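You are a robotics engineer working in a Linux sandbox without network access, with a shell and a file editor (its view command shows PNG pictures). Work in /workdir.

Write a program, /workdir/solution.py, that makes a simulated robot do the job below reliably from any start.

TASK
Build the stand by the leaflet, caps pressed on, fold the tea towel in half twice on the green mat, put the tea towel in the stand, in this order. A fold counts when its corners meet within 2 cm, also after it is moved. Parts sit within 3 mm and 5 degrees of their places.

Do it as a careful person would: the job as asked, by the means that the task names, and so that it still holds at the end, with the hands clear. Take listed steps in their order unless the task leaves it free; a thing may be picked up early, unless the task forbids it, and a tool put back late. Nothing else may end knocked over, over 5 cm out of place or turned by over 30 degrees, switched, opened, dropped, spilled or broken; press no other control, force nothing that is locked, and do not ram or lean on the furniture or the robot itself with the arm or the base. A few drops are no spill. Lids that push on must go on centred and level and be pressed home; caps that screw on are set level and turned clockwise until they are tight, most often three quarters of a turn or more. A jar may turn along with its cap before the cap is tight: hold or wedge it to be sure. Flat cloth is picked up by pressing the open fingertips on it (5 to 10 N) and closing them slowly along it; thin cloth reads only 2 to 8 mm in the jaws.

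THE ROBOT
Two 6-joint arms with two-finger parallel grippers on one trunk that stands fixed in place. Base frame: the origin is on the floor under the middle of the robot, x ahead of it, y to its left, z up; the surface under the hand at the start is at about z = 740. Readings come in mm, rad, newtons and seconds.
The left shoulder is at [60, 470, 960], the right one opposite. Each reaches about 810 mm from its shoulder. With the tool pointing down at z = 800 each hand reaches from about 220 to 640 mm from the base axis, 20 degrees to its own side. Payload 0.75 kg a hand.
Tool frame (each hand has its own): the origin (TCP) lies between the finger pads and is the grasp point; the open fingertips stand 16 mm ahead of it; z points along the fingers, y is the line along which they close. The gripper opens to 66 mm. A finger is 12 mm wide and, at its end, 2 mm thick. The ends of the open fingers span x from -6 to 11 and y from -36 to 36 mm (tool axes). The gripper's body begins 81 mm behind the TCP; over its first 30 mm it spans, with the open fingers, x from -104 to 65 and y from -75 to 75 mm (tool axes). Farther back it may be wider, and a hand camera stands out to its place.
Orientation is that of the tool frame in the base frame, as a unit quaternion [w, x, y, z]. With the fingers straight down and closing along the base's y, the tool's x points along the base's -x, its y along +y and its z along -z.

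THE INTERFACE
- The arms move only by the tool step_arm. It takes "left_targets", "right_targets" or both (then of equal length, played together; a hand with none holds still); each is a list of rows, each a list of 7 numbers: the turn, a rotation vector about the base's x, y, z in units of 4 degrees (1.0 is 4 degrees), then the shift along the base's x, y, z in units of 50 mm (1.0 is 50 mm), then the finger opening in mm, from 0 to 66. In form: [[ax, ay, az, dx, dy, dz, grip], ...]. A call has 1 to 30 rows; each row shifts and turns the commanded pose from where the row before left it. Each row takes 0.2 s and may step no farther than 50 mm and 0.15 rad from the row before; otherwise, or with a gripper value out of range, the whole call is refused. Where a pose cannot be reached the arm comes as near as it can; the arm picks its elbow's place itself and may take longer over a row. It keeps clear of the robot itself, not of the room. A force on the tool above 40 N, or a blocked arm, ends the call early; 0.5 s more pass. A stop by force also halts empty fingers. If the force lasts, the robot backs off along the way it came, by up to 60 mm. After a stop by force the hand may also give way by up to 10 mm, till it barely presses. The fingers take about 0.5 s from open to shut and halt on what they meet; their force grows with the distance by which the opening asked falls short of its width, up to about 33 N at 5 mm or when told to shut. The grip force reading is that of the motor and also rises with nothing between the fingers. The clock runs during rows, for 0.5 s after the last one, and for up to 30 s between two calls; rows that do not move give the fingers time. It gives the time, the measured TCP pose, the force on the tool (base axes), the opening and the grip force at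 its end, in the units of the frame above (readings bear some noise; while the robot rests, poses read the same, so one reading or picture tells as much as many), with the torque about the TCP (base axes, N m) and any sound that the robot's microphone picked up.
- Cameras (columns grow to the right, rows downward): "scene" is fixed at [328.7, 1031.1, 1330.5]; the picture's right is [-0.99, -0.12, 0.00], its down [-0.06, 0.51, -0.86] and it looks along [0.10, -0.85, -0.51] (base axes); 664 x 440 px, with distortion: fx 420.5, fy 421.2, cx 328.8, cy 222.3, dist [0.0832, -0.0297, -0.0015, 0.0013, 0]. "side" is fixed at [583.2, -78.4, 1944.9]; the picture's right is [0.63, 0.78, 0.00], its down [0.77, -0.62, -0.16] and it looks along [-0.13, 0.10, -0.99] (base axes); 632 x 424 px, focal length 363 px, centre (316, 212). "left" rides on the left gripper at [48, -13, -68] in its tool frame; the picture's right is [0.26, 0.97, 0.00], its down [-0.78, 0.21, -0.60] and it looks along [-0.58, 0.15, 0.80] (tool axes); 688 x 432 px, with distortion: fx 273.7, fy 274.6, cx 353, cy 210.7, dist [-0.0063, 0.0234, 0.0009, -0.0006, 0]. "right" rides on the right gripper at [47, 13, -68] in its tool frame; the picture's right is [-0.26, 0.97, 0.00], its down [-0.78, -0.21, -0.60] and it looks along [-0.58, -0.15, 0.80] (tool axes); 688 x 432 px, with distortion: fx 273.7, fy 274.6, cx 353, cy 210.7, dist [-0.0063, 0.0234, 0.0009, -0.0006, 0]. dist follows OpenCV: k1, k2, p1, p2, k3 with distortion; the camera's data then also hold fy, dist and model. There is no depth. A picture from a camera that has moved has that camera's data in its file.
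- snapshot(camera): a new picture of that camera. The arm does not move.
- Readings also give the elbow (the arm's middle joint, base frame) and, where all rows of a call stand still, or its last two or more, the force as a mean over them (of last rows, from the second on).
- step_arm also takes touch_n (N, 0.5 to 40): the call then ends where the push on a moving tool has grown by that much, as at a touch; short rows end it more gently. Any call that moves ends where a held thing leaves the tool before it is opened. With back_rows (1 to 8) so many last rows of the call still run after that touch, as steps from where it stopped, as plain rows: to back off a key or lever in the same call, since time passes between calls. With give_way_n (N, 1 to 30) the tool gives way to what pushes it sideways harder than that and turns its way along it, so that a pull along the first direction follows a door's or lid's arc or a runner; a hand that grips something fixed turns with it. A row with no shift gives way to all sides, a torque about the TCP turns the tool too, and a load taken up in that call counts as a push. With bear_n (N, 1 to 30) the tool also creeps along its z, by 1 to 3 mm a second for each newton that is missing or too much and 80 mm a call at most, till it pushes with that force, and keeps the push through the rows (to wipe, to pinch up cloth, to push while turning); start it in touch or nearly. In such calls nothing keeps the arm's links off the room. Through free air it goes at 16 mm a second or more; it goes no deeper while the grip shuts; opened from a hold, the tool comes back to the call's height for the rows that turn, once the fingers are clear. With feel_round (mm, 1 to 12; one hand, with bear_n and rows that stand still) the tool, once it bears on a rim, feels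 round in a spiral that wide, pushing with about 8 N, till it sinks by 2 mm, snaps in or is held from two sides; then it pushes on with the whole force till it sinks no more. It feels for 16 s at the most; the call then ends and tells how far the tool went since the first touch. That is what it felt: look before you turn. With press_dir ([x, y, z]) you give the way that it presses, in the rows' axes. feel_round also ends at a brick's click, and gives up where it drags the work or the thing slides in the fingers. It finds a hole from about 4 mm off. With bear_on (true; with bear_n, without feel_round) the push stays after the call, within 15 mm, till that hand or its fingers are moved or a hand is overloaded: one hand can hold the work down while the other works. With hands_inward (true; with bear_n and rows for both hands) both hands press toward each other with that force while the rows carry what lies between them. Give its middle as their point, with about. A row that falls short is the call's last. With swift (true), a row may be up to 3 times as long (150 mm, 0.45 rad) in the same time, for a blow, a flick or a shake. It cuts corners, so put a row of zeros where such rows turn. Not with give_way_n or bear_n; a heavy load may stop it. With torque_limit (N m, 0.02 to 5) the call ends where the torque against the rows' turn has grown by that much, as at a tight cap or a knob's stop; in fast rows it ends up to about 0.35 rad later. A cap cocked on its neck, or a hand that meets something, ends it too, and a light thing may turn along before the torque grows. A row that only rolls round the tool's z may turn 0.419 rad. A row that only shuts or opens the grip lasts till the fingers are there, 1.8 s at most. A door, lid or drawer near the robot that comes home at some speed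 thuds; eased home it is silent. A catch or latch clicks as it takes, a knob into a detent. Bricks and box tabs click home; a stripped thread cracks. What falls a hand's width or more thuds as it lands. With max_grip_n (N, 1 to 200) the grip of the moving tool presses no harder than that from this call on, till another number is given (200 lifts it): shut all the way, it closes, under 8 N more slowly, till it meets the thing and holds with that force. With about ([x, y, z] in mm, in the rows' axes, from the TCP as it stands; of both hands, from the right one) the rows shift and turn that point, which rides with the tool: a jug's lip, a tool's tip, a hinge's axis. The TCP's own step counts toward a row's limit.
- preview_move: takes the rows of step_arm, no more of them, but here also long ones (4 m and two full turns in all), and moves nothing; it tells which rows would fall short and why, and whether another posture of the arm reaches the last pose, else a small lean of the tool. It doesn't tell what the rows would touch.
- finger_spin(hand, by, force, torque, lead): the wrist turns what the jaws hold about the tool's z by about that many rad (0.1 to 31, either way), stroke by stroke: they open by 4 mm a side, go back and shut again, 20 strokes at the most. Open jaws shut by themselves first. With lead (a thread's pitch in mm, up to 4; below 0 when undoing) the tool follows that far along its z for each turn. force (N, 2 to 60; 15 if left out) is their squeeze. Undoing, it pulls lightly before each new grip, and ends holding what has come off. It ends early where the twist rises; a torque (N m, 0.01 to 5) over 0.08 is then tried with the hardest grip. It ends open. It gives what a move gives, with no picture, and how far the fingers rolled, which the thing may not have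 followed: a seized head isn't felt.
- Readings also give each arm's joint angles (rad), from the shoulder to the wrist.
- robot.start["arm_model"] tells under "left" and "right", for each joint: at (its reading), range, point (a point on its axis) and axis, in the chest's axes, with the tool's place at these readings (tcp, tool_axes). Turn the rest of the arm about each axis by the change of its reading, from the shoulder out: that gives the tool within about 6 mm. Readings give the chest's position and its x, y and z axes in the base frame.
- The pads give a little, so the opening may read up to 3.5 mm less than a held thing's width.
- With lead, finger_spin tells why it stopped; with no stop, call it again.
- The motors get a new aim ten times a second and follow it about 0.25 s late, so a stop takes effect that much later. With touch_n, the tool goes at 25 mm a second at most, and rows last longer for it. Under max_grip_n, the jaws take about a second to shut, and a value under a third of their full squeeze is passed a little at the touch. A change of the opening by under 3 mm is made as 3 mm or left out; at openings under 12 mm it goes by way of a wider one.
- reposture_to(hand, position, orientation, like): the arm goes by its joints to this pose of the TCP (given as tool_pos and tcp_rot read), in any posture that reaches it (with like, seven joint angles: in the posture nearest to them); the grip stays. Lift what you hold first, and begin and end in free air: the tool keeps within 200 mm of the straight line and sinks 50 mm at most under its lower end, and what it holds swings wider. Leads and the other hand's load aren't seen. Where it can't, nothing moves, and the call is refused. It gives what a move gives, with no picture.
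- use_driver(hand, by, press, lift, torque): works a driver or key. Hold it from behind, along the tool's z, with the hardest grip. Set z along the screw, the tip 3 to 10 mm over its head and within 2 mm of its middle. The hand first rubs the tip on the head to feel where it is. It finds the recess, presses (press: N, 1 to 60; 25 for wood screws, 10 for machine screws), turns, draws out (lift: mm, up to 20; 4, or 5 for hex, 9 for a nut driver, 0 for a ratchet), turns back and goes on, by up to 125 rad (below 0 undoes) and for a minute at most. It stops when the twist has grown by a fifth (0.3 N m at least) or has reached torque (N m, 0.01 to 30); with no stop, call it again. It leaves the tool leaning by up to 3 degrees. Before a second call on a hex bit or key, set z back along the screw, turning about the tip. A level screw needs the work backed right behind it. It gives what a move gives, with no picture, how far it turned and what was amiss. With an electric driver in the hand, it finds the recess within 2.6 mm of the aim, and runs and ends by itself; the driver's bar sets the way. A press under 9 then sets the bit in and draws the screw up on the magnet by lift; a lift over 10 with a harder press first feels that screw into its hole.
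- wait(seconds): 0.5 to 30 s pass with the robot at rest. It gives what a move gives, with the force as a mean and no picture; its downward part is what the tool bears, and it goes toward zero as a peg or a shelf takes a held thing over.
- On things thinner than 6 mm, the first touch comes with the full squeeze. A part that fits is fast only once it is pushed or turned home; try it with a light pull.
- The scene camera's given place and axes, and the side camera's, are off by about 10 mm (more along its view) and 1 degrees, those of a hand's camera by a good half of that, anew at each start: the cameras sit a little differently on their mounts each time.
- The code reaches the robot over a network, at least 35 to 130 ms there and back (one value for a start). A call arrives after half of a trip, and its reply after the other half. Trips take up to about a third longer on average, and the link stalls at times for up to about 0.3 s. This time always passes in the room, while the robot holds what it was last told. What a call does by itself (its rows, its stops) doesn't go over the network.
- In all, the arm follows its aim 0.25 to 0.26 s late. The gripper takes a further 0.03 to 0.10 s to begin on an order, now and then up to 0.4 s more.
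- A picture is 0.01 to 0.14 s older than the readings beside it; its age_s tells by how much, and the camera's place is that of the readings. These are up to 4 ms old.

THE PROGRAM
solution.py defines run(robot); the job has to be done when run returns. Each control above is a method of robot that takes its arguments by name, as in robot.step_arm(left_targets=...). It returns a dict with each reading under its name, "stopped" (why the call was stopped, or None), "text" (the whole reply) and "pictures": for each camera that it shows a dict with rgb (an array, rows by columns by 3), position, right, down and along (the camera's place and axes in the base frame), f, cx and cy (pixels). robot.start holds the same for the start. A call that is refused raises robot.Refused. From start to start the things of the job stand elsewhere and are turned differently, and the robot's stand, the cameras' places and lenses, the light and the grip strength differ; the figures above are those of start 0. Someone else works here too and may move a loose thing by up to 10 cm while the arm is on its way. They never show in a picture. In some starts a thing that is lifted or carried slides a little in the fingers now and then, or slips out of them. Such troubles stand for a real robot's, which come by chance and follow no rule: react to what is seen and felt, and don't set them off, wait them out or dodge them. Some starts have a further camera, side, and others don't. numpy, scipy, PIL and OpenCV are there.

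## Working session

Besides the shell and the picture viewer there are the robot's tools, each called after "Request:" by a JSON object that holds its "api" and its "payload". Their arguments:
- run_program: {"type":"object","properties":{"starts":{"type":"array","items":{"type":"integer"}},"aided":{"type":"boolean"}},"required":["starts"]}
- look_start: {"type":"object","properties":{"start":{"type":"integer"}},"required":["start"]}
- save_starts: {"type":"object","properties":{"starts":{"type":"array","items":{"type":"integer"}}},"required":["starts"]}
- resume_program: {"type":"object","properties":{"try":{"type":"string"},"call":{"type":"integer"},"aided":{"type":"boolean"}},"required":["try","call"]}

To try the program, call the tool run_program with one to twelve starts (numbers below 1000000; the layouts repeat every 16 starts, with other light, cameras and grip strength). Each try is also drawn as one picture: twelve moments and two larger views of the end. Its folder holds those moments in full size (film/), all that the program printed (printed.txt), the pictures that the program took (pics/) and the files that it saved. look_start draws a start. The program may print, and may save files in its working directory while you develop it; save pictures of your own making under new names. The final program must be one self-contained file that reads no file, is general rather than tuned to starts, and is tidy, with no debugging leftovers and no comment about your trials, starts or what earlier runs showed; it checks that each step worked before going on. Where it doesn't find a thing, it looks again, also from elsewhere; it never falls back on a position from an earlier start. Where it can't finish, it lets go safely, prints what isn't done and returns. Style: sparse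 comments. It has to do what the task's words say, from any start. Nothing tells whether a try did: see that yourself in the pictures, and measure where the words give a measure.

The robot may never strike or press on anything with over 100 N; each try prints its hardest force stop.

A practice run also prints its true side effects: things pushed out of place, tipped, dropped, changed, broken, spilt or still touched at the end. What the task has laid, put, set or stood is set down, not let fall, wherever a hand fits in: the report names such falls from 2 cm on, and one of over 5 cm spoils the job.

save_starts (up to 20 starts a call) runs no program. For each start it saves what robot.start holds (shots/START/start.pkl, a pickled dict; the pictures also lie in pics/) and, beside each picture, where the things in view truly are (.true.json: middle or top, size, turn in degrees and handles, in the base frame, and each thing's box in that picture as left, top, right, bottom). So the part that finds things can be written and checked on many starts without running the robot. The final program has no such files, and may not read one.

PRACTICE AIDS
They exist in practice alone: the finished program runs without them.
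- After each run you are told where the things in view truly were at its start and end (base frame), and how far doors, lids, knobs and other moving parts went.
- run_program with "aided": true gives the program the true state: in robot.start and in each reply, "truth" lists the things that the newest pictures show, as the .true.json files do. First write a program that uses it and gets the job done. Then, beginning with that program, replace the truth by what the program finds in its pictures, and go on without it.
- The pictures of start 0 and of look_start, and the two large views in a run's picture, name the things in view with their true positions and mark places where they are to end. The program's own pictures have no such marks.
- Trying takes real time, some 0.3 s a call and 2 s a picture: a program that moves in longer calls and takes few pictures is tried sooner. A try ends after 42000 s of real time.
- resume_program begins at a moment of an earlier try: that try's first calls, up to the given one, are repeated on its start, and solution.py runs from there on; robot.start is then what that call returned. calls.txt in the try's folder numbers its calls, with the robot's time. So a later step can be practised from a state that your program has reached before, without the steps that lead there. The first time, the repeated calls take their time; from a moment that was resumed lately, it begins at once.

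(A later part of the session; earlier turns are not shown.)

```bash
cd /workdir/dev && python3 t149.py 160 2>&1 | cut -c1-200 | head -90
```

```text
323 [sh10 le19 @-79,63|-19 -14 12 w26] [sh12 le3 @-81,61|-2 -15 9 w18] [sh6 le3 @-89,61|-2 -9 10 w14]
324 [sh8 le1 @-84,58|6 -8 9 w14] [sh-2 le1 @-91,60|6 2 13 w17]
327 [sh14 le6 @-81,65|-7 -18 11 w22] [sh4 le4 @-93,65|-5 -11 9 w15]
328 [sh20 le7 @-84,61|6 -22 12 w25] [sh8 le6 @-82,58|4 -11 10 w16] [sh6 le3 @-93,62|7 -12 12 w18] [sh8 le5 @-86,58|5 -12 13 w18] [sh6 le4 @-101,63|7 -11 12 w18]
331 [sh18 le12 @-83,64|-14 -25 18 w34] [sh18 le1 @-83,60|-0 -25 16 w30] [sh12 le0 @-86,61|-1 -20 17 w26] [sh6 le1 @-97,61|-0 -12 16 w20]
334 [sh22 le12 @-80,72|-13 -26 11 w31] [sh22 le7 @-82,74|-9 -25 11 w29] [sh16 le8 @-83,74|-11 -16 10 w22] [sh14 le9 @-88,74|-11 -18 12 w25] [sh6 le9 @-100,74|-10 -11 11 w19] [sh10 le9 @-84,66|-12 -13 
346 [sh16 le10 @-74,67|-7 -18 12 w23] [sh16 le3 @-75,66|-4 -19 12 w23] [sh12 le4 @-77,67|-4 -17 11 w21] [sh6 le4 @-82,67|-4 -11 11 w16]
349 [sh18 le2 @-84,66|-3 -22 13 w26] [sh16 le2 @-90,65|-3 -20 11 w23] [sh16 le2 @-98,66|-2 -20 10 w23] [sh14 le2 @-104,66|1 -19 12 w22] [sh16 le2 @-95,63|-3 -22 12 w25] [sh14 le2 @-105,62|-1 -18 10 w2
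353 [sh10 le12 @-84,64|-12 -13 7 w19] [sh8 le2 @-84,61|-7 -12 7 w16] [sh6 le3 @-101,64|-5 -11 7 w14]
368 [sh16 le6 @-82,61|-3 -22 12 w25] [sh12 le5 @-85,61|-3 -16 13 w21] [sh2 le4 @-90,60|1 -11 10 w15]
```

```bash
cd /workdir/dev && python3 t103.py laid1,jogged,stowed,final 160 2>&1 | cut -c1-200 | head -70
```

```text
323 |L   6  -9 R   9  -2 |s   5   5  -2 e   2   5   1 z11 w11:42 |s  -5  -8 -19 e  -4  -2 -14 z12 w26:41 |s  -1  -1  -2 e  -5  -2  -9 z10 w14:41
324 |L   3  -6 R  11   1 |s   3   3  -5 e   0   0  -3 z12 w14:42 |s   4   2   8 e  -8   4  -6 z10 w14:41 |s   1   5   6 e -10   4   2 z13 w17:42
327 |L   1  -4 R  11   4 |s   3   4  -5 e  -4  -7  -9 z10 w14:41 |s  -5  -2  -7 e -11 -14 -18 z11 w22:41 |s  -4   0  -5 e  -9  -9 -11 z 9 w15:41
328 |L   8  -3 R  11   8 |s  13  19  14 e   1  -3  -7 z12 w19:41 |s   8  11   4 e  -6 -12 -23 z12 w27:41 |s   8  14   7 e  -4  -6 -11 z12 w18:41
331 |L   3  -8 R  13  -2 |s   5   7  -1 e  -3   3  -4 z17 w17:41 |s  -1  -6 -14 e  -7  -4 -25 z17 w34:41 |s  -1  -1  -0 e  -7  -1 -12 z16 w20:41
332 |L  12 -12 R   9  -7 | | |
334 |L   3  -9 R   9  -3 |s   0   3   1 e  -1  -3 -10 z10 w14:41 |s  -6 -12 -13 e  -6 -12 -26 z11 w31:41 |s  -3  -7  -4 e  -5  -5 -10 z11 w16:41
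346 |L   7  -8 R  10  -1 |s   6   4   2 e   3   4  -1 z11 w11:41 |s   3   4   9 e  -3  -8 -20 z12 w25:41 |s  -1  -2  -4 e  -4  -3 -11 z11 w16:41
349 |L   1  -2 R   8   5 |s  -1   6  -4 e  -1  -6  -7 z12 w14:41 |s -12  -1  -4 e  -8 -13 -21 z13 w25:41 |s -10   4   3 e  -7  -7  -9 z12 w17:42
353 |L   3  -3 R   7   5 |s   2  10  -0 e  -2  -5  -3 z 7 w12:31 |s  -1   6   2 e -10  -9 -18 z 7 w19:41 |s  -7  -1  -5 e  -6  -7 -11 z 7 w14:41
368 |L  10  -6 R  13   0 |s  13  16  11 e  -3   2  -5 z12 w17:41 |s   2   0  -2 e -10 -10 -22 z12 w25:41 |s   4   2   1 e  -7  -6 -11 z10 w15:41
```

```bash
cd /workdir && sed -n 255,509p src/h_towel.py
```

```text
            # The ridge's top can wedge at the upper end of the pads.
            self.move_together({arm: [tip_pose(pin - 9 * inward + height * UP, heading, pitch)] * 4}, speed=0, grips={arm: 18})
            closing = [shifted(arm.goal, step * inward) for step in np.linspace(1.5, 9, 6)]
            self.move_together({arm: closing}, speed=0, grips={arm: 0})
            width = self.jaws(arm, 0, 2)
            say('SCOOP', float(height), np.r_[arm.opening, arm.force, tips(arm) - apply(arm.goal, TIP * UP)]); peek(self, 'scooped')  #dev
            if width < 6:
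                break
        self.move(arm, raised(arm.goal, 10), speed=60)
        if 2.2 < arm.opening < 8:
            return True
        self.move_together({arm: [raised(pose, 8) for pose in poses[::-1]]}, speed=0, grips={arm: SCOOP})
        return False

    def fold_across(self):
        """The right hand lays the right end on the left one, which the left hand looks at and evens out meanwhile."""
        arm = self.right
        near, half = self.measure_end(arm, self.strip @ frame([0, -TOWEL[1], 0], rz(-np.pi / 2)))
        near = near @ HALF_TURN
        if not any(self.scoop(arm, near @ frame([deeper, -8, 0])) for deeper in (0, 5, 10)):
            raise Trouble('the right hand missed the towel')
        far = near @ frame([275, 0, 0])

        def path(*stops):
            """Each stop: where the held end is from the far one, its height and the hand's roll."""
            return [over(arm, apply(far, [x - SCOOPED_HEM, -9, height]), bearing(far[:, 0]) - np.pi / 2, 0, rad(roll))
                    for x, height, roll in stops]

        self.move(arm, *path((-225, 60, 0), (-265, 110, 0), (-235, 120, 0), (-180, 140, 0), (-130, 120, 10)), speed=80)
        far, half = self.measure_end(self.left, far)
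        with contextlib.suppress(Trouble):
            corner, short, _ = self.measure_layers(self.left, far @ frame([0, -half, 0], rz(-np.pi / 2)))
            if short > 3:
                self.jog(self.left, corner, short + 5, 2)
                far, half = self.measure_end(self.left, far)
        say('FAR', apply(inverse(near), far[:3, 3]), float(deg(bearing(far[:, 0]) - bearing(near[:, 0]))), arm.opening)  #dev
        self.rest(self.left)
        self.move(arm, *path((-60, 80, 0), (-25, 45, 0), (-6, 24, 0), (0, 14, 0)), speed=60)
        self.settle(arm, within=2, tries=3)
        peek(self, 'low')  #dev
        self.move(arm, *path((0, 9, 0)), speed=30)
        rise = OPEN / 2 * abs(arm.goal[2, 1])
        self.move_together({arm: [raised(arm.goal, rise)]}, speed=4, grips={arm: OPEN})
        self.jaws(arm, OPEN, 2)
        peek(self, 'opened')  #dev
        self.move(arm, shifted(arm.pose, -15 * arm.pose[:3, 2]), leaned(arm, shifted(arm.goal, -70 * arm.goal[:3, 2])), speed=60)
        peek(self, 'left')  #dev
        self.folded = far @ frame([-FOLDED[1], 0, 0], rz(-np.pi / 2))

    def smooth(self):
        """The right hand holds the fold down while the left one strokes the hem flat."""
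        far = self.folded @ frame([0, FOLDED[1], 0], ACROSS)
        heading = bearing(far[:, 0])
        pin = over(self.right, apply(far, [-162, 0, 5.7]), heading - np.pi / 2, 0, rad(30))
        self.hold_down(self.right, pin)
        for y, start, height in (0, -100, 10), (-20, -85, 7), (20, -85, 7):
            poses = [tip_pose(apply(far, [x, y, z]), heading + np.pi, rad(35))
                     for x, z in ((-20, 60), (start, 55), (start, height + 4), (start + 15, height), (-8, height), (-8, 55))]
            self.move(self.left, *poses[:3])
            self.settle(self.left, within=2, tries=3)
            self.move(self.left, *poses[3:5], speed=40)
            say('STROKE', tips(self.left) - apply(self.left.goal, TIP * UP), tips(self.right) - apply(self.right.goal, TIP * UP))  #dev
            self.move(self.left, poses[5])
            peek(self, 'combed')  #dev
        self.move(self.left, shifted(self.left.goal, [0, 80, 60]))
        self.move(self.right, raised(self.right.pose, 15), raised(pin, 66), speed=60)
        peek(self, 'done')  #dev
        self.rest(self.right)

    def match_corners(self):
        self.even_out(self.left)
        peek(self, 'jogged')  #dev
        self.rest(self.left)

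    def measure_layers(self, arm, corner):
        """The open corner of the layers, and how far the top one stops short of it along its y and its x."""
        shots = [self.look(arm, apply(corner, [-15, -10, 0]), bearing(corner[:, 0]), 190, 16, 4)]
        view = StandView(shots, self.mat, self.stand) if corner[2, 3] > BASE else self.cloth(shots)
        found, share = view.corner(corner, 1, (50, 30), 40)
        corner = frame(found[:3, 3], corner[:3, :3])
        end, short = view.shortfall(corner)
        ledge = view.ledge(corner @ frame([0, end - min(short, 45), 0]))
        say('OPEN', arm.name, corner[:2, 3], float(deg(bearing(corner[:, 0]))), float(share), end, 'ledge', float(ledge), 'short', float(short)); peek(self, 'jog')  #dev
        if share < 0.35 or not -9 < short < 45:
            raise Trouble('the layers of the towel do not lie on each other')
        return corner @ frame([0, end, 0]), short, ledge

    def even_out(self, arm):
        """Brings the folded towel's top layer up to the edges of those under it; returns how short its end still is."""
        corner, short, ledge = self.measure_layers(arm, self.folded @ frame([*FOLDED, 0]))
        stowed = corner[2, 3] > BASE

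        def room():
            x, y, _ = apply(inverse(self.stand), corner[:3, 3]) * stowed
            return {'end': x > -99, 'side': y < 76}

        for allowed in (7 if stowed else 10.5, 12.5):
            if ledge > allowed and room()['side']:
                self.jog(arm, corner @ frame([0, -short - 2 * JOG_INSET, 0], rz(-np.pi / 2)), ledge + 4, 4)
                corner, short, ledge = self.measure_layers(arm, corner)
        for _ in range(4):
            # Where much of the lower layers is bare they would buckle against the stop, so it stands on them.
            if short > 15:
                self.jog(arm, corner @ frame([0, 7 - short, 2]), 14, 1.3)
                corner, short, ledge = self.measure_layers(arm, corner)
        for allowed in (5, 7.5, 11.5):
            if short > allowed and room()['end']:
                self.jog(arm, corner, min(short, 15) + (9 if stowed else 7), 4)
                if stowed:
                    peek(self, 'uncombed')  #dev
                    self.comb(arm, corner)
                corner, short, ledge = self.measure_layers(arm, corner)
        if short > (16 if room()['end'] else 10) or ledge > 17:
            raise Trouble('the corners of the towel do not meet')
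        return short

    def drag(self, arm, poses, force, speed, **options):
        """Slides the pressing hand along poses, and then on by as much as friction has held it back."""
        push = {arm: -force * UP}
        self.move_together({arm: poses}, speed, push=push, **options)
        for _ in range(2):
            short = at_height((poses[-1] - arm.pose)[:3, 3], 0)
            say('   drag', short)  #dev
            if 3 < norm(short) < 3.3 * force:
                self.move_together({arm: [shifted(arm.goal, 0.8 * short)]}, 30, push=push, **options)

    def jog(self, arm, corner, travel, layers):
        """Next to a corner, one finger stands beyond it along its y as a stop, and the other rubs the top layer toward that."""
        stop, heading = apply(corner, [-JOG_INSET, 4, -1]), bearing(corner[:, 0])
        widths = np.linspace(10 + travel, 10, 9)
        poses = best_pitched(arm, lambda pitch: [frame(stop, spin(-corner[:3, 0] * layers * LAYER / (width + 2)))
                                                 @ tip_pose(-width / 2 * corner[:3, 1], heading, pitch) for width in widths])
        if min(map(arm.margin, poses)) < 0:
            return
        self.travel(arm, raised(poses[0], 60), raised(poses[0], 20), opening=widths[0])
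        self.settle(arm, within=1.5)
        self.move(arm, poses[0], speed=30)
        self.move_together({arm: poses[:1] * 3}, speed=0, push={arm: -8 * UP})
        self.drag(arm, poses[1:] + poses[-1:], 8, 0, grips={arm: widths[-1]})
        say('JOG', tips(arm) - apply(poses[-1], TIP * UP), float(deg(np.arcsin(-poses[0][2, 0]))), arm.opening); self.shoot(arm)  #dev
        arm.goal = arm.pose
        self.move_together({arm: [raised(arm.pose, 15), raised(arm.pose, 60)]}, speed=40, grips={arm: 30})

    def comb(self, arm, corner):
        """Strokes over hems that a jog has bent up at a corner in the stand, and presses them flat."""
        inset = max(10, apply(inverse(self.stand), corner[:3, 3])[1] - 70)
        points = apply(corner, [[-inset, y, z] for y, z in ((-50, 60), (-50, 16), (-5, 16), (-5, 6))])
        poses = best_pitched(arm, lambda pitch: [tip_pose(point, bearing(corner[:, 0]), pitch) for point in points])
        self.jaws(arm, 0)
        self.move(arm, *poses[:2], speed=80)
        self.settle(arm, within=2, tries=3)
        self.move(arm, *poses[2:], speed=40)
        self.move_together({arm: poses[-1:] * 3}, speed=0, push={arm: -5 * UP})
        say('COMB', tips(arm) - apply(poses[-1], TIP * UP), arm.force); self.shoot(arm)  #dev
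        self.move(arm, raised(arm.pose, 15), raised(arm.pose, 60), speed=60)
        arm.grip = OPEN

    def find_folded(self):
        """Brings the folded towel's pose up to date: x points to its open side and y to its open end."""
        shots = [self.look(self.right, self.folded[:3, 3] + [x, 0, 0], 0.3, 340, 12, 8) for x in (-70, 70)]
        pose, share = self.cloth(shots).whole(FOLDED, bearing(self.folded[:, 0]))
        say('FOLDED', pose[:3, 3], float(deg(bearing(pose[:, 0]))), float(share), 'moved', (inverse(self.folded) @ pose)[:2, 3])  #dev
        if share < 0.4:
            raise Trouble('the folded towel was not found')
        self.folded = pose

    def steer(self, arm, spot, end):
        """Presses the open fingertips on a spot of the folded towel and takes it to another level pose."""
        start = self.folded
        turn = wrap(bearing(end[:, 0]) - bearing(start[:, 0]))
        heading = arm.natural_heading(apply(start, spot)) - 0.2
        stops = [(apply(blend(start, end, share), spot), heading + 1.12 * share * turn) for share in np.linspace(0, 1, 5)]
        pitch = max(rad(10), *(least_pitch(arm, *stop) for stop in stops))
        poses = [tip_pose(*stop, pitch) for stop in stops]
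        self.travel(arm, raised(poses[0], 70), raised(poses[0], 16), opening=OPEN)
        self.move(arm, poses[0], speed=30)
        self.move_together({arm: poses[:1] * 2}, speed=0, push={arm: -12 * UP})
        self.folded = end
        self.drag(arm, poses[1:], 12, 60)
        arm.goal = arm.pose
        self.move(arm, raised(arm.pose, 15), leaned(arm, raised(arm.pose, 120)), speed=80)

    def take_closed_corner(self, arm, bite):
        """Sweeps the corner where both folds meet together from its two sides, and lifts it if the jaws hold it."""
        corner = self.folded @ frame([*-FOLDED, 0]) @ HALF_TURN
        shot = self.look(arm, apply(corner, [-25, -25, 0]), bearing(corner[:, 0]) + 0.8, 230, 13, 12)
        corner, share = self.cloth([shot]).corner(corner, 1, (90, 70), 40, 18)
        say('CLOSED', corner[:3, 3], float(deg(bearing(-corner[:, 0]))), float(share), 'moved', apply(inverse(self.folded), corner[:3, 3])[:2] + FOLDED)  #dev
        if share < 0.35:
            raise Trouble('the closed corner of the towel is not where it was')
        corner = corner @ frame(axes=rz(np.pi / 4))
        pose, push = tip_pose(apply(corner, [-bite, 0, 0]), bearing(corner[:, 0])), {arm: -8 * UP}
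        self.travel(arm, raised(pose, 50), raised(pose, 18), opening=OPEN)
        self.settle(arm, within=1.5)
        self.move(arm, raised(pose, 2), speed=30)
        self.move_together({arm: [pose] * 3}, speed=0, push=push)
        self.move_together({arm: [pose] * 27}, speed=0, grips={arm: 0}, push=push)
        self.jaws(arm, 0, 2)
        say('SCOOP3', np.r_[arm.opening, arm.force, tips(arm) - apply(arm.goal, TIP * UP)]); peek(self, 'stow')  #dev
        self.move(arm, raised(pose, 15), speed=60)
        if arm.opening < 1:
            self.let_go(arm, OPEN)
            return False
        self.move(arm, shifted(pose, 11 * corner[:3, 0] + 80 * UP), speed=60)
        return True

    def stow(self):
        """Draws the towel by its closed corner over the left wall and round into the far right corner of the stand."""
        self.measure_stand()
        arm, ahead = self.right, bearing(self.stand[:, 0])
        way = np.pi / 2 + 0.7 * max(ahead, 0)
        self.find_folded()
        beside = at_height(apply(self.stand, [3, DOWEL_Y, 0]) + 190 * toward(way), CLOTH)
        self.steer(arm, [-20, -35, 4], frame(beside, rz(way - rad(55))))
        peek(self, 'steered')  #dev
        if not any(self.take_closed_corner(arm, bite) for bite in (21, 25, 18, 29)):
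            raise Trouble('the right hand missed the towel')
        first = heading_of(arm.goal)
        turn = wrap(ahead - np.pi / 4 - first)
        for *stop, share in STOW:
            self.move(arm, tip_pose(apply(self.stand, stop), first + share * turn, rad(5)), speed=60)
        self.move_together({arm: [raised(arm.goal, 1)] * 8}, speed=0, grips={arm: 50})
        self.move(arm, raised(arm.goal, 110), speed=80)
        peek(self, 'stowed')  #dev

    def find_stowed(self):
        """Brings the pose of the towel in the stand up to date; returns its corners there, the open one first."""
        ahead = bearing(self.stand[:, 0])
        shots = [self.look(self.right, self.stand[:3, 3], ahead + turn, 330, 16, 8) for turn in (1.3, -0.2)]
        self.folded, share = StandView(shots, self.mat, self.stand).whole(FOLDED, ahead + np.pi / 2)
        outline = [[*FOLDED * signs, 0] for signs in itertools.product((1, -1), repeat=2)]
        corners = apply(inverse(self.stand) @ self.folded, outline)
        say('INSIDE', (inverse(self.stand) @ self.folded)[:2, 3], float(deg(bearing(self.folded[:, 0]))), float(deg(bearing((inverse(self.stand) @ self.folded)[:, 0]))), float(share), corners[:, :2].ravel().round()); peek(self, 'tidy')  #dev
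        if share < 0.3:
            raise Trouble('the towel does not lie in the stand')
        return corners[:, :2]

    def tidy(self):
        """Slides the towel clear of the walls, with room for the fingers at its open end."""
        for attempt in range(4):
            corners = self.find_stowed()
            if (np.abs(corners - [17, 0]) < np.array([110, 87]) + 6 * attempt).all():
                return
            spot = np.clip(apply(inverse(self.stand) @ self.folded, [-15, -25, 4]), [-40, -28, 0], [40, 28, 9])
            self.steer(self.right, apply(inverse(self.folded) @ self.stand, spot), self.stand @ frame([14, -8, 1], rz(rad(90))))
        raise Trouble('the towel does not lie clear of the walls')

    def match_again(self):
        """The drag has shifted the layers, and evening them out takes the towel toward the near wall."""
        for _ in range(2):
            self.tidy()
            if self.even_out(self.right) < 6:
                break
        peek(self, 'rejogged')  #dev
        self.rest(self.right)
```

```bash
cd /workdir; cp -r src dev/src_160; cat src/d_fit.py src/f_hand.py
```

```text
# ---------------------------------------------------------------- fitting shapes to edges

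class Shape:
    """Blocks (low, high), upright rods (x, y, foot, top, radius) and level rings (x, y, z, radius).

    Screens are blocks that only hide.
    """

    def __init__(self, blocks=(), rods=(), rings=(), screens=()):
        self.blocks, self.screens = np.reshape(blocks, (-1, 2, 3)), np.reshape(screens, (-1, 2, 3))
        self.rods, self.rings = rods, rings
        self.corners = [list(itertools.product(np.linspace(low[0], high[0], 15), *zip(low[1:], high[1:])))
                        for low, high in self.blocks]

    def edges(self, eye):
        """Points on the edges that eye sees, with their directions and the points of close parallel edges."""
        found = []

        def add(points, ways, owner=None, beside=None):
            others = [block for k, block in enumerate(self.blocks) if k != owner] + list(self.screens)
            free = ~hidden(points, eye, others)
            beside = points + 1e3 if beside is None else beside
            found.append(np.stack(np.broadcast_arrays(points, ways, beside), 1)[free])

        for k, (low, high) in enumerate(self.blocks):
            for along, side in itertools.product((0, 1), (0, 1)):
                across, steps = 1 - along, np.arange(low[along] + 2.5, high[along] - 2, 4.0)
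                top = np.tile([low, high][side], (len(steps), 1)).astype(float)
                top[:, along], top[:, 2] = steps, high[2]
                faces = (eye[across] - top[0, across]) * (2 * side - 1) > 0
                add(top, np.eye(3)[along], k, top - (high - low) * UP if faces else None)
        for x, y, foot, top, radius in self.rods:
            away = bearing(np.array([x, y]) - eye[:2])
            spread = np.arccos(min(radius / max(norm(eye[:2] - [x, y]), 1e-6), 1))
            if spread > 1:
                for side in (-1, 1):
                    heights = np.arange(foot + 3, top - 1, 2.5)[:, None]
                    add([x, y, 0] + radius * toward(away + side * (np.pi - spread)) + heights * UP, UP)
            turns = away + (np.pi - spread) * np.linspace(-1, 1, 12)
            add(*ring(x, y, top - 1, radius, turns))
        for x, y, z, radius in self.rings:
            add(*ring(x, y, z, radius, np.linspace(0, 2 * np.pi, int(4 * radius), endpoint=False)), 0)
        return np.concatenate(found).transpose(1, 0, 2)


def ring(x, y, z, radius, turns):
    out = np.array([toward(turn) for turn in turns])
    return [x, y, z] + radius * out, np.cross(UP, out)


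def hidden(points, eye, blocks, margin=0.8):
    out = np.zeros(len(points), bool)
    way = np.where(np.abs(eye - points) < 1e-6, 1e-6, eye - points)
    for low, high in blocks:
        first, second = (low - margin - points) / way, (high + margin - points) / way
        enters, leaves = np.minimum(first, second).max(1), np.maximum(first, second).min(1)
        out |= (enters < leaves) & (leaves > 0)
    return out


def nudge(pose, change):
    """The pose shifted (mm) and turned (degrees) about its own axes."""
    return pose @ frame(change[:3], spin(rad(change[3:])))


def edge_profiles(shape, pose, shot, reach):
    """Contrast across each edge point in view, and how a change of the pose moves the point across."""
    points, ways, beside = shape.edges(apply(inverse(pose), shot.camera[:3, 3]))
    pixels = shot.project(apply(pose, points))
    ways = shot.project(apply(pose, points + 0.1 * ways)) - pixels
    ways /= np.maximum(norm(ways, axis=1, keepdims=True), 1e-9)
    across = ways[:, ::-1] * [-1, 1]
    gap = np.abs(((shot.project(apply(pose, beside)) - pixels) * across).sum(1))
    seen = (lookup(shot.clear, pixels, cv2.INTER_NEAREST) > 0) & ((gap > 2.5) | (gap < 0.4))
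    if not seen.any():
        return np.zeros((0, 4 * reach + 1)), np.zeros((0, 6)), points[seen]
    points, pixels, ways, across = points[seen], pixels[seen], ways[seen], across[seen]
    steps = np.arange(-2 * reach - 1, 2 * reach + 2) / 2
    line = pixels[:, None] + steps[:, None] * across[:, None]
    colours = sum(lookup(shot.smooth, line + along * ways[:, None]) for along in (-0.8, 0.8)) / 2
    contrast = norm(colours[:, 2:] - colours[:, :-2], axis=2) / (colours.mean((1, 2))[:, None] + 40)
    contrast *= lookup(shot.clear, line[:, 1:-1], cv2.INTER_NEAREST)
    moves = [((shot.project(apply(nudge(pose, 0.01 * axis), points)) - pixels) * across).sum(1) / 0.01 for axis in np.eye(6)]
    return contrast, np.transpose(moves), points


def edge_offsets(contrast, width):
    """Pixels to the best edge near each profile's middle, and its weight."""
    steps = (np.arange(contrast.shape[1]) - contrast.shape[1] // 2) / 2
    peak = np.pad((contrast[:, 1:-1] >= contrast[:, :-2]) & (contrast[:, 1:-1] > contrast[:, 2:]), ((0, 0), (1, 1)))
    merit = peak * np.sqrt(contrast) * np.exp(-0.5 * (steps / width) ** 2)
    rows, best = np.arange(len(contrast)), np.clip(merit.argmax(1), 1, len(steps) - 2)
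    before, at, after = (contrast[rows, best + k] for k in (-1, 0, 1))
    offsets = steps[best] + 0.25 * (after - before) / np.maximum(2 * at - before - after, 1e-6) * peak[rows, best]
    return offsets, peak[rows, best] * at ** 2 / (at ** 2 + 0.06 ** 2)


def search(shape, pose, shots, spread, count=6000):
    """The pose within spread (mm and degrees, own axes) whose edges lie best on those of the pictures."""
    trials = np.random.default_rng(0).uniform(-1, 1, (count, 6)) * spread
    contrast, moves, _ = (np.concatenate(part) for part in zip(*(edge_profiles(shape, pose, shot, 24) for shot in shots)))
    if len(contrast) < 10:
        return pose
    merit = np.pad(cv2.GaussianBlur(contrast ** 2 / (contrast ** 2 + 0.08 ** 2), (9, 1), 0), ((0, 0), (1, 1)))
    rows, best = np.arange(0, len(merit), len(merit) // 300 + 1), np.zeros(6)
    for share in (1.0, 0.3):
        changes = best + share * trials
        columns = np.clip((2 * changes @ moves[rows].T).round().astype(int) + merit.shape[1] // 2, 0, merit.shape[1] - 1)
        best = changes[merit[rows, columns].sum(1).argmax()]
    return nudge(pose, best)


def fit(shape, pose, shots, spread):
    """Refines a pose that is right to some pixels; returns it and the share of its edges that the pictures bear out."""
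    total, support = np.zeros(6), 0.0
    for width in (2.0, 1.5, 1.0, 0.8):
        contrast, moves, _ = (np.concatenate(part) for part in zip(*(edge_profiles(shape, pose, shot, 4) for shot in shots)))
        if len(contrast) < 10:
            return pose, 0.0
        offsets, weights = edge_offsets(contrast, width)
        moves, change = moves * spread, np.zeros(6)
        for _ in range(4):
            trust = weights / (1 + (2 * (offsets - moves @ change) / width) ** 2)
            change = np.linalg.solve((moves.T * trust) @ moves + np.eye(6), (moves.T * trust) @ offsets - total)
        pose, total = nudge(pose, change * spread), total + change
        support = np.mean(weights * (np.abs(offsets - moves @ change) < 1))
    return pose, support


# ---------------------------------------------------------------- looking, taking and setting down

CAMERA_TURN = rad(14.5)
CLEAR = TABLE + 145


def leaned(arm, pose, pivot=None, margin=0.1):
    """The pose, leaned away from the shoulder about pivot just enough to be in reach."""
    pivot = pose[:3, 3] if pivot is None else pivot
    axis = toward(arm.natural_heading(pivot) - np.pi / 2)
    for angle in rad(np.arange(0, 60, 2.0)):
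        option = frame(pivot, spin(axis * angle)) @ shifted(pose, -pivot)
        if arm.margin(option) > margin or arm.ik(option)[4] < JOINT_LOW[4] + margin:
            return option
    return pose


def view_pose(arm, target, heading, distance, slant=9.0, tilt=0.0):
    """The camera faces heading and sees target slant degrees below its picture's top, tilt degrees off the vertical."""
    pose = tool_pose(target, heading - arm.side * CAMERA_TURN)
    sight = rz(heading) @ ry(np.pi - rad(slant)) @ UP
    pose = shifted(pose, -distance * sight - pose[:3, :3] @ arm.mount[:3, 3])
    pose = frame(target, spin(toward(heading - np.pi / 2) * rad(tilt - slant))) @ shifted(pose, -target)
    return leaned(arm, pose, target, 0.15)


def tip_pose(point, heading, pitch=0.0):
    """The tool with the lowest corner of its fingertips at point."""
    pose = tool_pose(point, heading, pitch)
    return shifted(pose, -pose[:3, :3] @ [8 * np.tanh(pitch * 8), 0, TIP])


def least_pitch(arm, point, heading, margin=0.12, most=40):
    for pitch in rad(np.arange(0, most + 1, 2.5)):
        if arm.margin(tip_pose(point, heading, pitch)) > margin:
            break
    return pitch


def handy(arm, point, heading):
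    """heading or its opposite, whichever suits the wrist; it is biased toward the middle of the table."""
    best = arm.natural_heading(point) - 0.25 * arm.side
    return best + wrap(heading - best, np.pi)


class Hands(Rig):
    """Moves that serve every kind of part."""

    def travel(self, arm, *poses, height=CLEAR, opening=None):
        """Goes to the first pose over the given height, and on through the others."""
        start, end = arm.goal, poses[0]
        over = [leaned(arm, raised(pose, height - pose[2, 3]), margin=0.0) for pose in (start, end) if pose[2, 3] < height - 1]
        if opening is not None and start[2, 3] < height - 1:
            self.move(arm, over.pop(0))
        arm.grip = arm.grip if opening is None else opening
        self.move(arm, *over, *poses)

    def rest(self, arm):
        self.travel(arm, tool_pose(arm.shoulder + [280, 0, 20], 0))

    def look(self, arm, target, heading, distance, slant=9.0, tilt=9.0):
        self.travel(arm, view_pose(arm, target, heading, distance, slant, tilt), opening=OPEN if arm.grip else None)
        return self.shoot(arm)

    def grasp(self, arm, pose, opening):
        """Comes down along the fingers and shuts them; returns the width held."""
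        back = -pose[:3, 2]
        self.travel(arm, shifted(pose, 45 * back), shifted(pose, 22 * back), opening=opening)
        self.settle(arm, within=2.5, tries=2)
        self.lower(arm, pose)
        arm.taken = pose
        return self.jaws(arm, 0)

    def lower(self, arm, pose):
        """Comes down to pose, the last of the way by the readings."""
        self.move(arm, raised(pose, 5), speed=50)
        for _ in range(2):
            left = arm.pose[2, 3] - pose[2, 3]
            if left > 1.2:
                self.sink(arm, [raised(arm.goal, -min(left - 0.3, 7))], arm.aim - arm.reading_for(arm.goal), 4.0)

    def let_go(self, arm, by=14.0):
        width = min(arm.opening + by, OPEN)
        if self.jaws(arm, width) < width - 4:
            self.jaws(arm, width, 3)
        arm.taken = None
        self.move(arm, leaned(arm, shifted(arm.goal, -30 * arm.goal[:3, 2]), margin=0.0), speed=100)

    def shove(self, arm, point, by):
        """Presses the open fingertips on a flat thing and slides it."""
        pose = leaned(arm, tip_pose(point, handy(arm, point, bearing(by))), point)
        self.travel(arm, raised(pose, 60), raised(pose, 20), opening=OPEN)
        self.move(arm, pose, speed=30)
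        self.move_together({arm: [pose] * 3}, speed=0, push={arm: -6 * UP})
        self.move_together({arm: [shifted(pose, by)]}, speed=40, push={arm: -6 * UP})
        self.move(arm, raised(arm.pose, 60), speed=80)

    def free_hands(self):
        """Puts back what the hands hold and takes them out of the way."""
        for arm in sorted(self.arms, key=lambda arm: arm.taken is not None):
            if arm.taken is not None and self.jaws(arm, 0) > 4:
                self.travel(arm, raised(arm.taken, 20))
                self.lower(arm, arm.taken)
            elif arm.grip < 1 < arm.opening:
                self.lay_down(arm)
            if arm.grip < 1:
                self.let_go(arm)
            self.rest(arm)

    def lay_down(self, arm):
        """Lowers held cloth until the fingertips are at the table or touch something, and opens wide."""
        with contextlib.suppress(Trouble):
            self.follow({arm: [leaned(arm, raised(arm.goal, TABLE + TIP + 10 - arm.goal[2, 3]))]}, 40, touch_n=12)
        self.let_go(arm, OPEN)

    def sink(self, arm, poses, bias, step):
        """Goes through poses in short rows, with the offset of the aim that home_in has found."""
        rows = []
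        for a, b in zip([arm.goal] + poses, poses):
            count = int(norm((b - a)[:3, 3]) / step) + 1
            rows += [arm.reading_for(blend(a, b, (k + 1) / count)) + bias for k in range(count)]
        arm.goal = poses[-1]
        return self.send({arm: rows + rows[-1:]})

    def press(self, arm, forces, floor):
        """Pushes straight down with each force in turn, until the tool is down to floor or something snaps in."""
        bias, snaps = arm.aim - arm.reading_for(arm.goal), self.snaps
        for force in forces:
            arm.goal = frame(at_height(arm.goal[:3, 3], arm.pose[2, 3]), arm.goal[:3, :3])
            if arm.goal[2, 3] < floor or self.snaps > snaps:
                break
            q = arm.reading_for(arm.goal)
            aim = q + bias + GIVE * arm.torques(q, -force * UP)
            stopped = self.send({arm: [(arm.aim + aim) / 2, aim, aim]})
            say('   press', force, (arm.pose - arm.goal)[:3, 3], deg(turn_of(arm.pose @ inverse(arm.goal))), arm.force)  #dev
            if stopped:
                break
```

```bash
cd /workdir && cat src/a_geom.py | grep -A2 "^def \|^[A-Z]" | grep -v "^--\|^$" | head -110; sed -n 95,313p src/b_arm.py
```

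```text
Lengths are in mm. Poses are 4 x 4 matrices in the base frame.
"""
import contextlib
LOG = open('log.txt', 'w') if __name__ != 'sol' else None  #dev
KEPT = []  #dev
def say(*a):  #dev
    with np.printoptions(precision=2, suppress=True, linewidth=250):  #dev
        print(*[round(x, 2) if isinstance(x, float) else x for x in a], file=LOG, flush=True)  #dev
def packed(rgb):  #dev
    return cv2.imencode('.jpg', np.ascontiguousarray(rgb[..., ::-1]), [cv2.IMWRITE_JPEG_QUALITY, 95, cv2.IMWRITE_JPEG_SAMPLING_FACTOR, 0x111111])[1]  #dev
def keep(*a):  #dev
    if LOG:  #dev
        with open('log.pkl', 'ab') as f:  #dev
TABLE = 740.0
UP = np.array([0.0, 0.0, 1.0])
rad, deg, norm = np.radians, np.degrees, np.linalg.norm
def rx(a):
    c, s = np.cos(a), np.sin(a)
    return np.array([[1, 0, 0], [0, c, -s], [0, s, c]])
def ry(a):
    c, s = np.cos(a), np.sin(a)
    return np.array([[c, 0, s], [0, 1, 0], [-s, 0, c]])
def rz(a):
    c, s = np.cos(a), np.sin(a)
    return np.array([[c, -s, 0], [s, c, 0], [0, 0, 1]])
def spin(vector):
    return cv2.Rodrigues(np.asarray(vector, float))[0]
def turn_of(matrix):
    return Rotation.from_matrix(matrix[:3, :3]).as_rotvec()
def frame(position=(0, 0, 0), axes=np.eye(3)):
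    pose = np.eye(4)
    pose[:3, :3], pose[:3, 3] = axes, position
def inverse(pose):
    return frame(-pose[:3, :3].T @ pose[:3, 3], pose[:3, :3].T)
def apply(pose, points):
    return np.asarray(points, float) @ pose[:3, :3].T + pose[:3, 3]
def shifted(pose, by):
    return frame(pose[:3, 3] + by, pose[:3, :3])
def raised(pose, by):
    return shifted(pose, by * UP)
def blend(a, b, share):
    axes = spin(share * turn_of(b @ inverse(a))) @ a[:3, :3]
    return frame(a[:3, 3] + share * (b[:3, 3] - a[:3, 3]), axes)
def unit(vector):
    return vector / max(norm(vector), 1e-9)
def wrap(angle, period=2 * np.pi):
    return (angle + period / 2) % period - period / 2
def bearing(vector):
    return np.arctan2(vector[1], vector[0])
def toward(angle):
    return np.array([np.cos(angle), np.sin(angle), 0.0])
def at_height(point, z):
    return np.array([point[0], point[1], z])
def tool_pose(position, heading, pitch=0.0, roll=0.0):
    """Fingers down; the hand camera looks along heading, and pitch leans the fingers that way."""
    return frame(position, rz(heading) @ rx(roll) @ ry(np.pi - pitch))
def heading_of(pose):
    return bearing(pose[:3, 1]) - np.pi / 2
        """The joint torques, in N m, with which the fingertips exert a force."""
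        tip = apply(self.fk(q), TIP * UP)
        return np.array([(apply(self.fk(q + 1e-3 * joint), TIP * UP) - tip) @ force for joint in np.eye(6)])

    def natural_heading(self, point):
        return bearing(point - self.shoulder)


def camera_pose(picture):
    axes = np.array([picture['right'], picture['down'], picture['along']], float).T
    return frame(picture['position'], Rotation.from_matrix(axes).as_matrix())


class Rig:
    """Moves the arms to true poses and takes pictures."""

    def __init__(self, robot):
        self.robot = robot
        self.left, self.right = Arm('left', robot.start), Arm('right', robot.start)
        self.arms = (self.left, self.right)
        self.snaps = 0
        self.clock = 0.0  #dev
        self.calls = 0  #dev
        self.truth = robot.start.get('truth')  #dev

    def note(self, reply):
        for arm in self.arms:
            arm.update(reply)
        self.snaps += bool(re.search(r'heard:.*snap', reply['text']))
        self.clock = reply['clock']  #dev
        self.calls += 1  #dev
        self.reply = reply  #dev
        for line in reply['text'].split('\n'):  #dev
            if 'sound' in line.lower() or 'heard' in line.lower(): say('   SOUND', self.calls, line)  #dev
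        return reply

    def aim_at(self, arm, q):
        """Gives the arm an absolute aim: steps let its aim drift, and after a stop it is not known."""
        aim = arm.fk(q)
        x, y, z, w = Rotation.from_matrix(aim[:3, :3]).as_quat()
        with contextlib.suppress(self.robot.Refused):
            self.note(self.robot.reposture_to(hand=arm.name, position=aim[:3, 3].tolist(), orientation=[w, x, y, z]))
            arm.aim, arm.steps = q, 0

    def resync(self, arm, pose):
        q = arm.reading_for(pose)
        arm.goal, arm.slack = pose, np.clip((q - arm.read) / rad(0.3), -1, 1)
        self.aim_at(arm, q - arm.lag(q, arm.slack))

    def send(self, aims, grips=None, **options):
        """Plays joint aims, {arm: [q, ...]}, ramping to any new grips; returns why it was stopped, if it was."""
        count, first = len(next(iter(aims.values()))), 0
        widths = {arm: np.linspace(arm.grip, (grips or {}).get(arm, arm.grip), count + 1)[1:] for arm in aims}
        while first < count:
            rows, part = {}, slice(first, first + 30)
            for arm, path in aims.items():
                poses = [arm.fk(q) for q in [arm.aim] + path[part]]
                rows[arm.name + '_targets'] = [
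                    [*(deg(turn_of(b @ inverse(a))) / 4).tolist(), *((b - a)[:3, 3] / 50).tolist(), float(width)]
                    for a, b, width in zip(poses, poses[1:], widths[arm][part])]
                arm.aim, arm.grip, arm.steps = path[part][-1], widths[arm][part][-1], arm.steps + 1
            reply = self.note(self.robot.step_arm(**rows, **options))
            keep('step', self.calls, [(a.name, a.aim.copy(), a.read.copy(), a.force, np.array(reply[a.name + '_moment']), reply.get(a.name + '_mean force'), a.slack.copy()) for a in aims])  #dev
            stopped = reply['stopped'] or ('out of reach' if 'out of reach' in reply['text'] else None)
            if stopped: say('   STOP', stopped, [l for l in reply['text'].split('\n') if 'reach' in l])  #dev
            slip = re.search(r'row (\d+).*left the tool', stopped or '')
            for arm in aims if stopped else ():
                arm.aim, arm.steps = arm.read, np.inf
            if slip and grips:
                # Cloth that shifts between moving jaws counts as lost.
                first += int(slip[1])
                for arm in aims:
                    arm.grip = widths[arm][first - 1]
                    self.aim_at(arm, aims[arm][first - 1])
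            elif stopped:
                for arm in aims:
                    self.resync(arm, arm.pose)
                return stopped
            else:
                first += 30
        return None

    @staticmethod
    def eased(paths, speed):
        """The places on the paths, counted in poses, of rows that ease in and out."""
        spans = np.max([[max(norm((b - a)[:3, 3]), 270 * norm(turn_of(b @ inverse(a))), 1e-3)
                         for a, b in zip(path, path[1:])] for path in paths], axis=0)
        marks, steps = np.r_[0, np.cumsum(spans)], []
        while sum(steps) < marks[-1]:
            steps.insert(0, min(0.2 * speed, 6.0 * 2 ** min(len(steps), 4)))
        if len(steps) > 3:
            steps = [steps[0] / 2] + steps
        return np.interp(np.cumsum(steps) / sum(steps) * marks[-1], marks, np.arange(len(marks)))

    def follow(self, paths, speed=180.0, pressing=False, push=None, **options):
        """Moves along {arm: [pose, ...]} together, at no speed a row to each pose. push is {arm: the force to exert}."""
        paths = {arm: [arm.goal] + path for arm, path in paths.items()}
        count = len(next(iter(paths.values())))
        places = self.eased(paths.values(), speed) if speed else range(1, count)
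        aims, slacks = {}, {}
        for arm, path in paths.items():
            aims[arm] = []
            last, slack = arm.reading_for(path[0]), arm.slack
            for place in places:
                k = min(int(place), count - 2)
                pose = blend(path[k], path[k + 1], place - k)
                q = arm.reading_for(pose)
                if arm.margin(pose) < min(-0.06, arm.margin(path[0]) - 0.01) or abs(q[5] - last[5]) > 1:
                    raise Trouble(f'the {arm.name} arm cannot reach {pose[:3, 3].round()}')
                torque = arm.torques(q, push[arm]) if push else np.zeros(6)
                slack = np.clip(slack + (q - last) / rad(0.1), -1, 1)
                slack[1:3] = np.where(np.abs(torque) > 0.3, np.sign(torque), slack)[1:3]
                if pressing:
                    slack[1] = max(slack[1], 0.3)
                last = q
                aims[arm].append(q + GIVE * torque - arm.lag(q, slack))
            slacks[arm] = slack
        aims = self.within_limits(aims)
        for arm, path in paths.items():
            arm.goal, arm.slack = path[-1], slacks[arm]
        return self.send(aims, **options)

    @staticmethod
    def within_limits(aims):
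        """Splits the rows that would step too far."""
        out = {arm: [] for arm in aims}
        for row in zip(*aims.values()):
            lasts = [out[arm][-1] if out[arm] else arm.aim for arm in aims]
            pairs = [(arm.fk(a), arm.fk(b)) for arm, a, b in zip(aims, lasts, row)]
            parts = int(max(max(norm((b - a)[:3, 3]) / 47, norm(turn_of(b @ inverse(a))) / 0.143) for a, b in pairs)) + 1
            for arm, a, b in zip(aims, lasts, row):
                out[arm] += [a + (b - a) * (k + 1) / parts for k in range(parts)]
        return out

    def move(self, arm, *poses, speed=180.0):
        """A free move; a wide turn of the wrist goes the way that its joint allows."""
        if arm.steps > 10 and arm.goal[2, 3] > TABLE + 120:
            self.aim_at(arm, arm.aim)
        path = [arm.goal]
        for pose in poses:
            start, roll = path[-1], (arm.ik(path[-1])[5], arm.ik(pose)[5])
            if abs(roll[1] - roll[0]) > 1.5:
                for share in (0.25, 0.5, 0.75):
                    fingers = unit(start[:3, 2] + share * (pose[:3, 2] - start[:3, 2]))
                    axes = spin(np.cross(start[:3, 2], fingers)) @ start[:3, :3]
                    q = arm.ik(frame(blend(start, pose, share)[:3, 3], axes))
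                    path.append(arm.fk(np.r_[q[:5], roll[0] + share * (roll[1] - roll[0])]))
            path.append(pose)
        self.move_together({arm: path[1:]}, speed)

    def move_together(self, paths, speed=180.0, **options):
        stopped = self.follow(paths, speed, **options)
        if stopped:
            raise Trouble(f'a move was stopped: {stopped}')

    def settle(self, *arms, within=1.0, tries=5):
        """Works off what friction left of the way to the goal."""
        for _ in range(tries):
            aims = {}
            for arm in arms:
                miss = arm.goal @ inverse(arm.pose)
                if max(norm((arm.goal - arm.pose)[:3, 3]), 130 * norm(turn_of(miss))) < within:
                    continue
                q = arm.reading_for(arm.goal)
                due = np.abs(q - arm.read) > within * rad([0.055, 0.055, 0.08, 0.15, 0.15, 0.2])
                way = np.sign(q - arm.read)
                onward = due & (way * arm.slack > 0.99)
                arm.slack = np.where(due, way, arm.slack)
                aim = np.where(onward, arm.aim + q - arm.read, np.where(due, q - arm.lag(q, 0.85 * arm.slack), arm.aim))
                aims[arm] = [(arm.aim + aim) / 2, aim]
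            if not aims or self.send(aims):
                break
            say('      settle', *[np.r_[(a.goal - a.pose)[:3, 3], deg(turn_of(a.goal @ inverse(a.pose)))] for a in aims])  #dev

    def home_in(self, arm, pose, within):
        """Comes down onto pose again and again, each time with only the joints that are still off."""
        want = arm.reading_for(pose)
        out, radius = toward(want[0]), norm((pose[:3, 3] - arm.shoulder)[:2])
        away = rad([0.6, -1.2, -1.3, 0.8, 2.5, 1.0])
        lag, back = arm.lag(want, -np.sign(away)), arm.lag(want, np.sign(away))
        moving, count, still = np.ones(6, bool), np.zeros(6), arm.aim
        for attempt in range(14):
            rows = [want + away - back] * 2 + [want + share * away - lag for share in (0.5, 0.15, 0)]
            if self.send({arm: [np.where(moving, row, still) for row in rows]}):
                raise Trouble('the hand was stopped above the stand')
            count += moving
            lag += moving * (arm.read - arm.aim - lag) / np.minimum(count, 3)
            still = arm.aim.copy()
            still[SIDEWAYS] = (arm.read - (lag + back) / 2)[SIDEWAYS]
            miss, turn = apply(pose, TIP * UP) - apply(arm.pose, TIP * UP), turn_of(pose @ inverse(arm.pose))[2]
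            allowed = within * (1 + 0.08 * attempt)
            swing = miss @ np.cross(UP, out)
            moving[0] = abs(swing) > allowed
            moving[[1, 2, 4]] = abs(miss @ out) > 1.3 * allowed or abs(miss[2]) > 2
            want[0] = arm.read[0] + moving[0] * swing / radius
            twist = turn - (want[0] - arm.read[0])
            moving[3], moving[5] = False, 130 * abs(twist) > allowed
            want[5] = arm.read[5] - twist
            say('      home', np.array([miss @ out, swing, miss[2], deg(turn)]), moving.astype(int))  #dev
            if not moving.any():
                break
        arm.goal, arm.slack = arm.pose, -np.sign(away)
        arm.slack[SIDEWAYS] = 0
        return still - arm.read

    def jaws(self, arm, opening, rows=1, **options):
        arm.grip = opening
        self.send({arm: [arm.aim] * rows}, **options)
        return arm.opening

    def shoot(self, arm):
        reply = self.robot.snapshot(camera=arm.name); picture = reply['pictures'][arm.name]; self.truth = reply.get('truth')  #dev
        tag = [f.name for f in traceback.extract_stack() if f.name not in ('shoot', 'look', '<listcomp>')][-1]  #dev
        tag = {'measure_layers': 'open', 'find_stowed': 'stowed', 'prepare': 'cal', 'measure': 'bar', 'take_closed_corner': 'closed'}.get(tag, tag)  #dev
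        say('   shot', self.calls + 1, arm.name, tag, 't', self.clock, arm.pose[:3, 3])  #dev
        self.calls += 1  #dev
        keep('shot', self.calls, tag, arm.name, {**picture, 'rgb': packed(picture['rgb']), 'tint': arm.tint}, arm.errors.copy(), arm.mount, arm.opening, self.truth)  #dev
        return Shot(picture, arm)  #dev
        return Shot(self.robot.snapshot(camera=arm.name)['pictures'][arm.name], arm)
```

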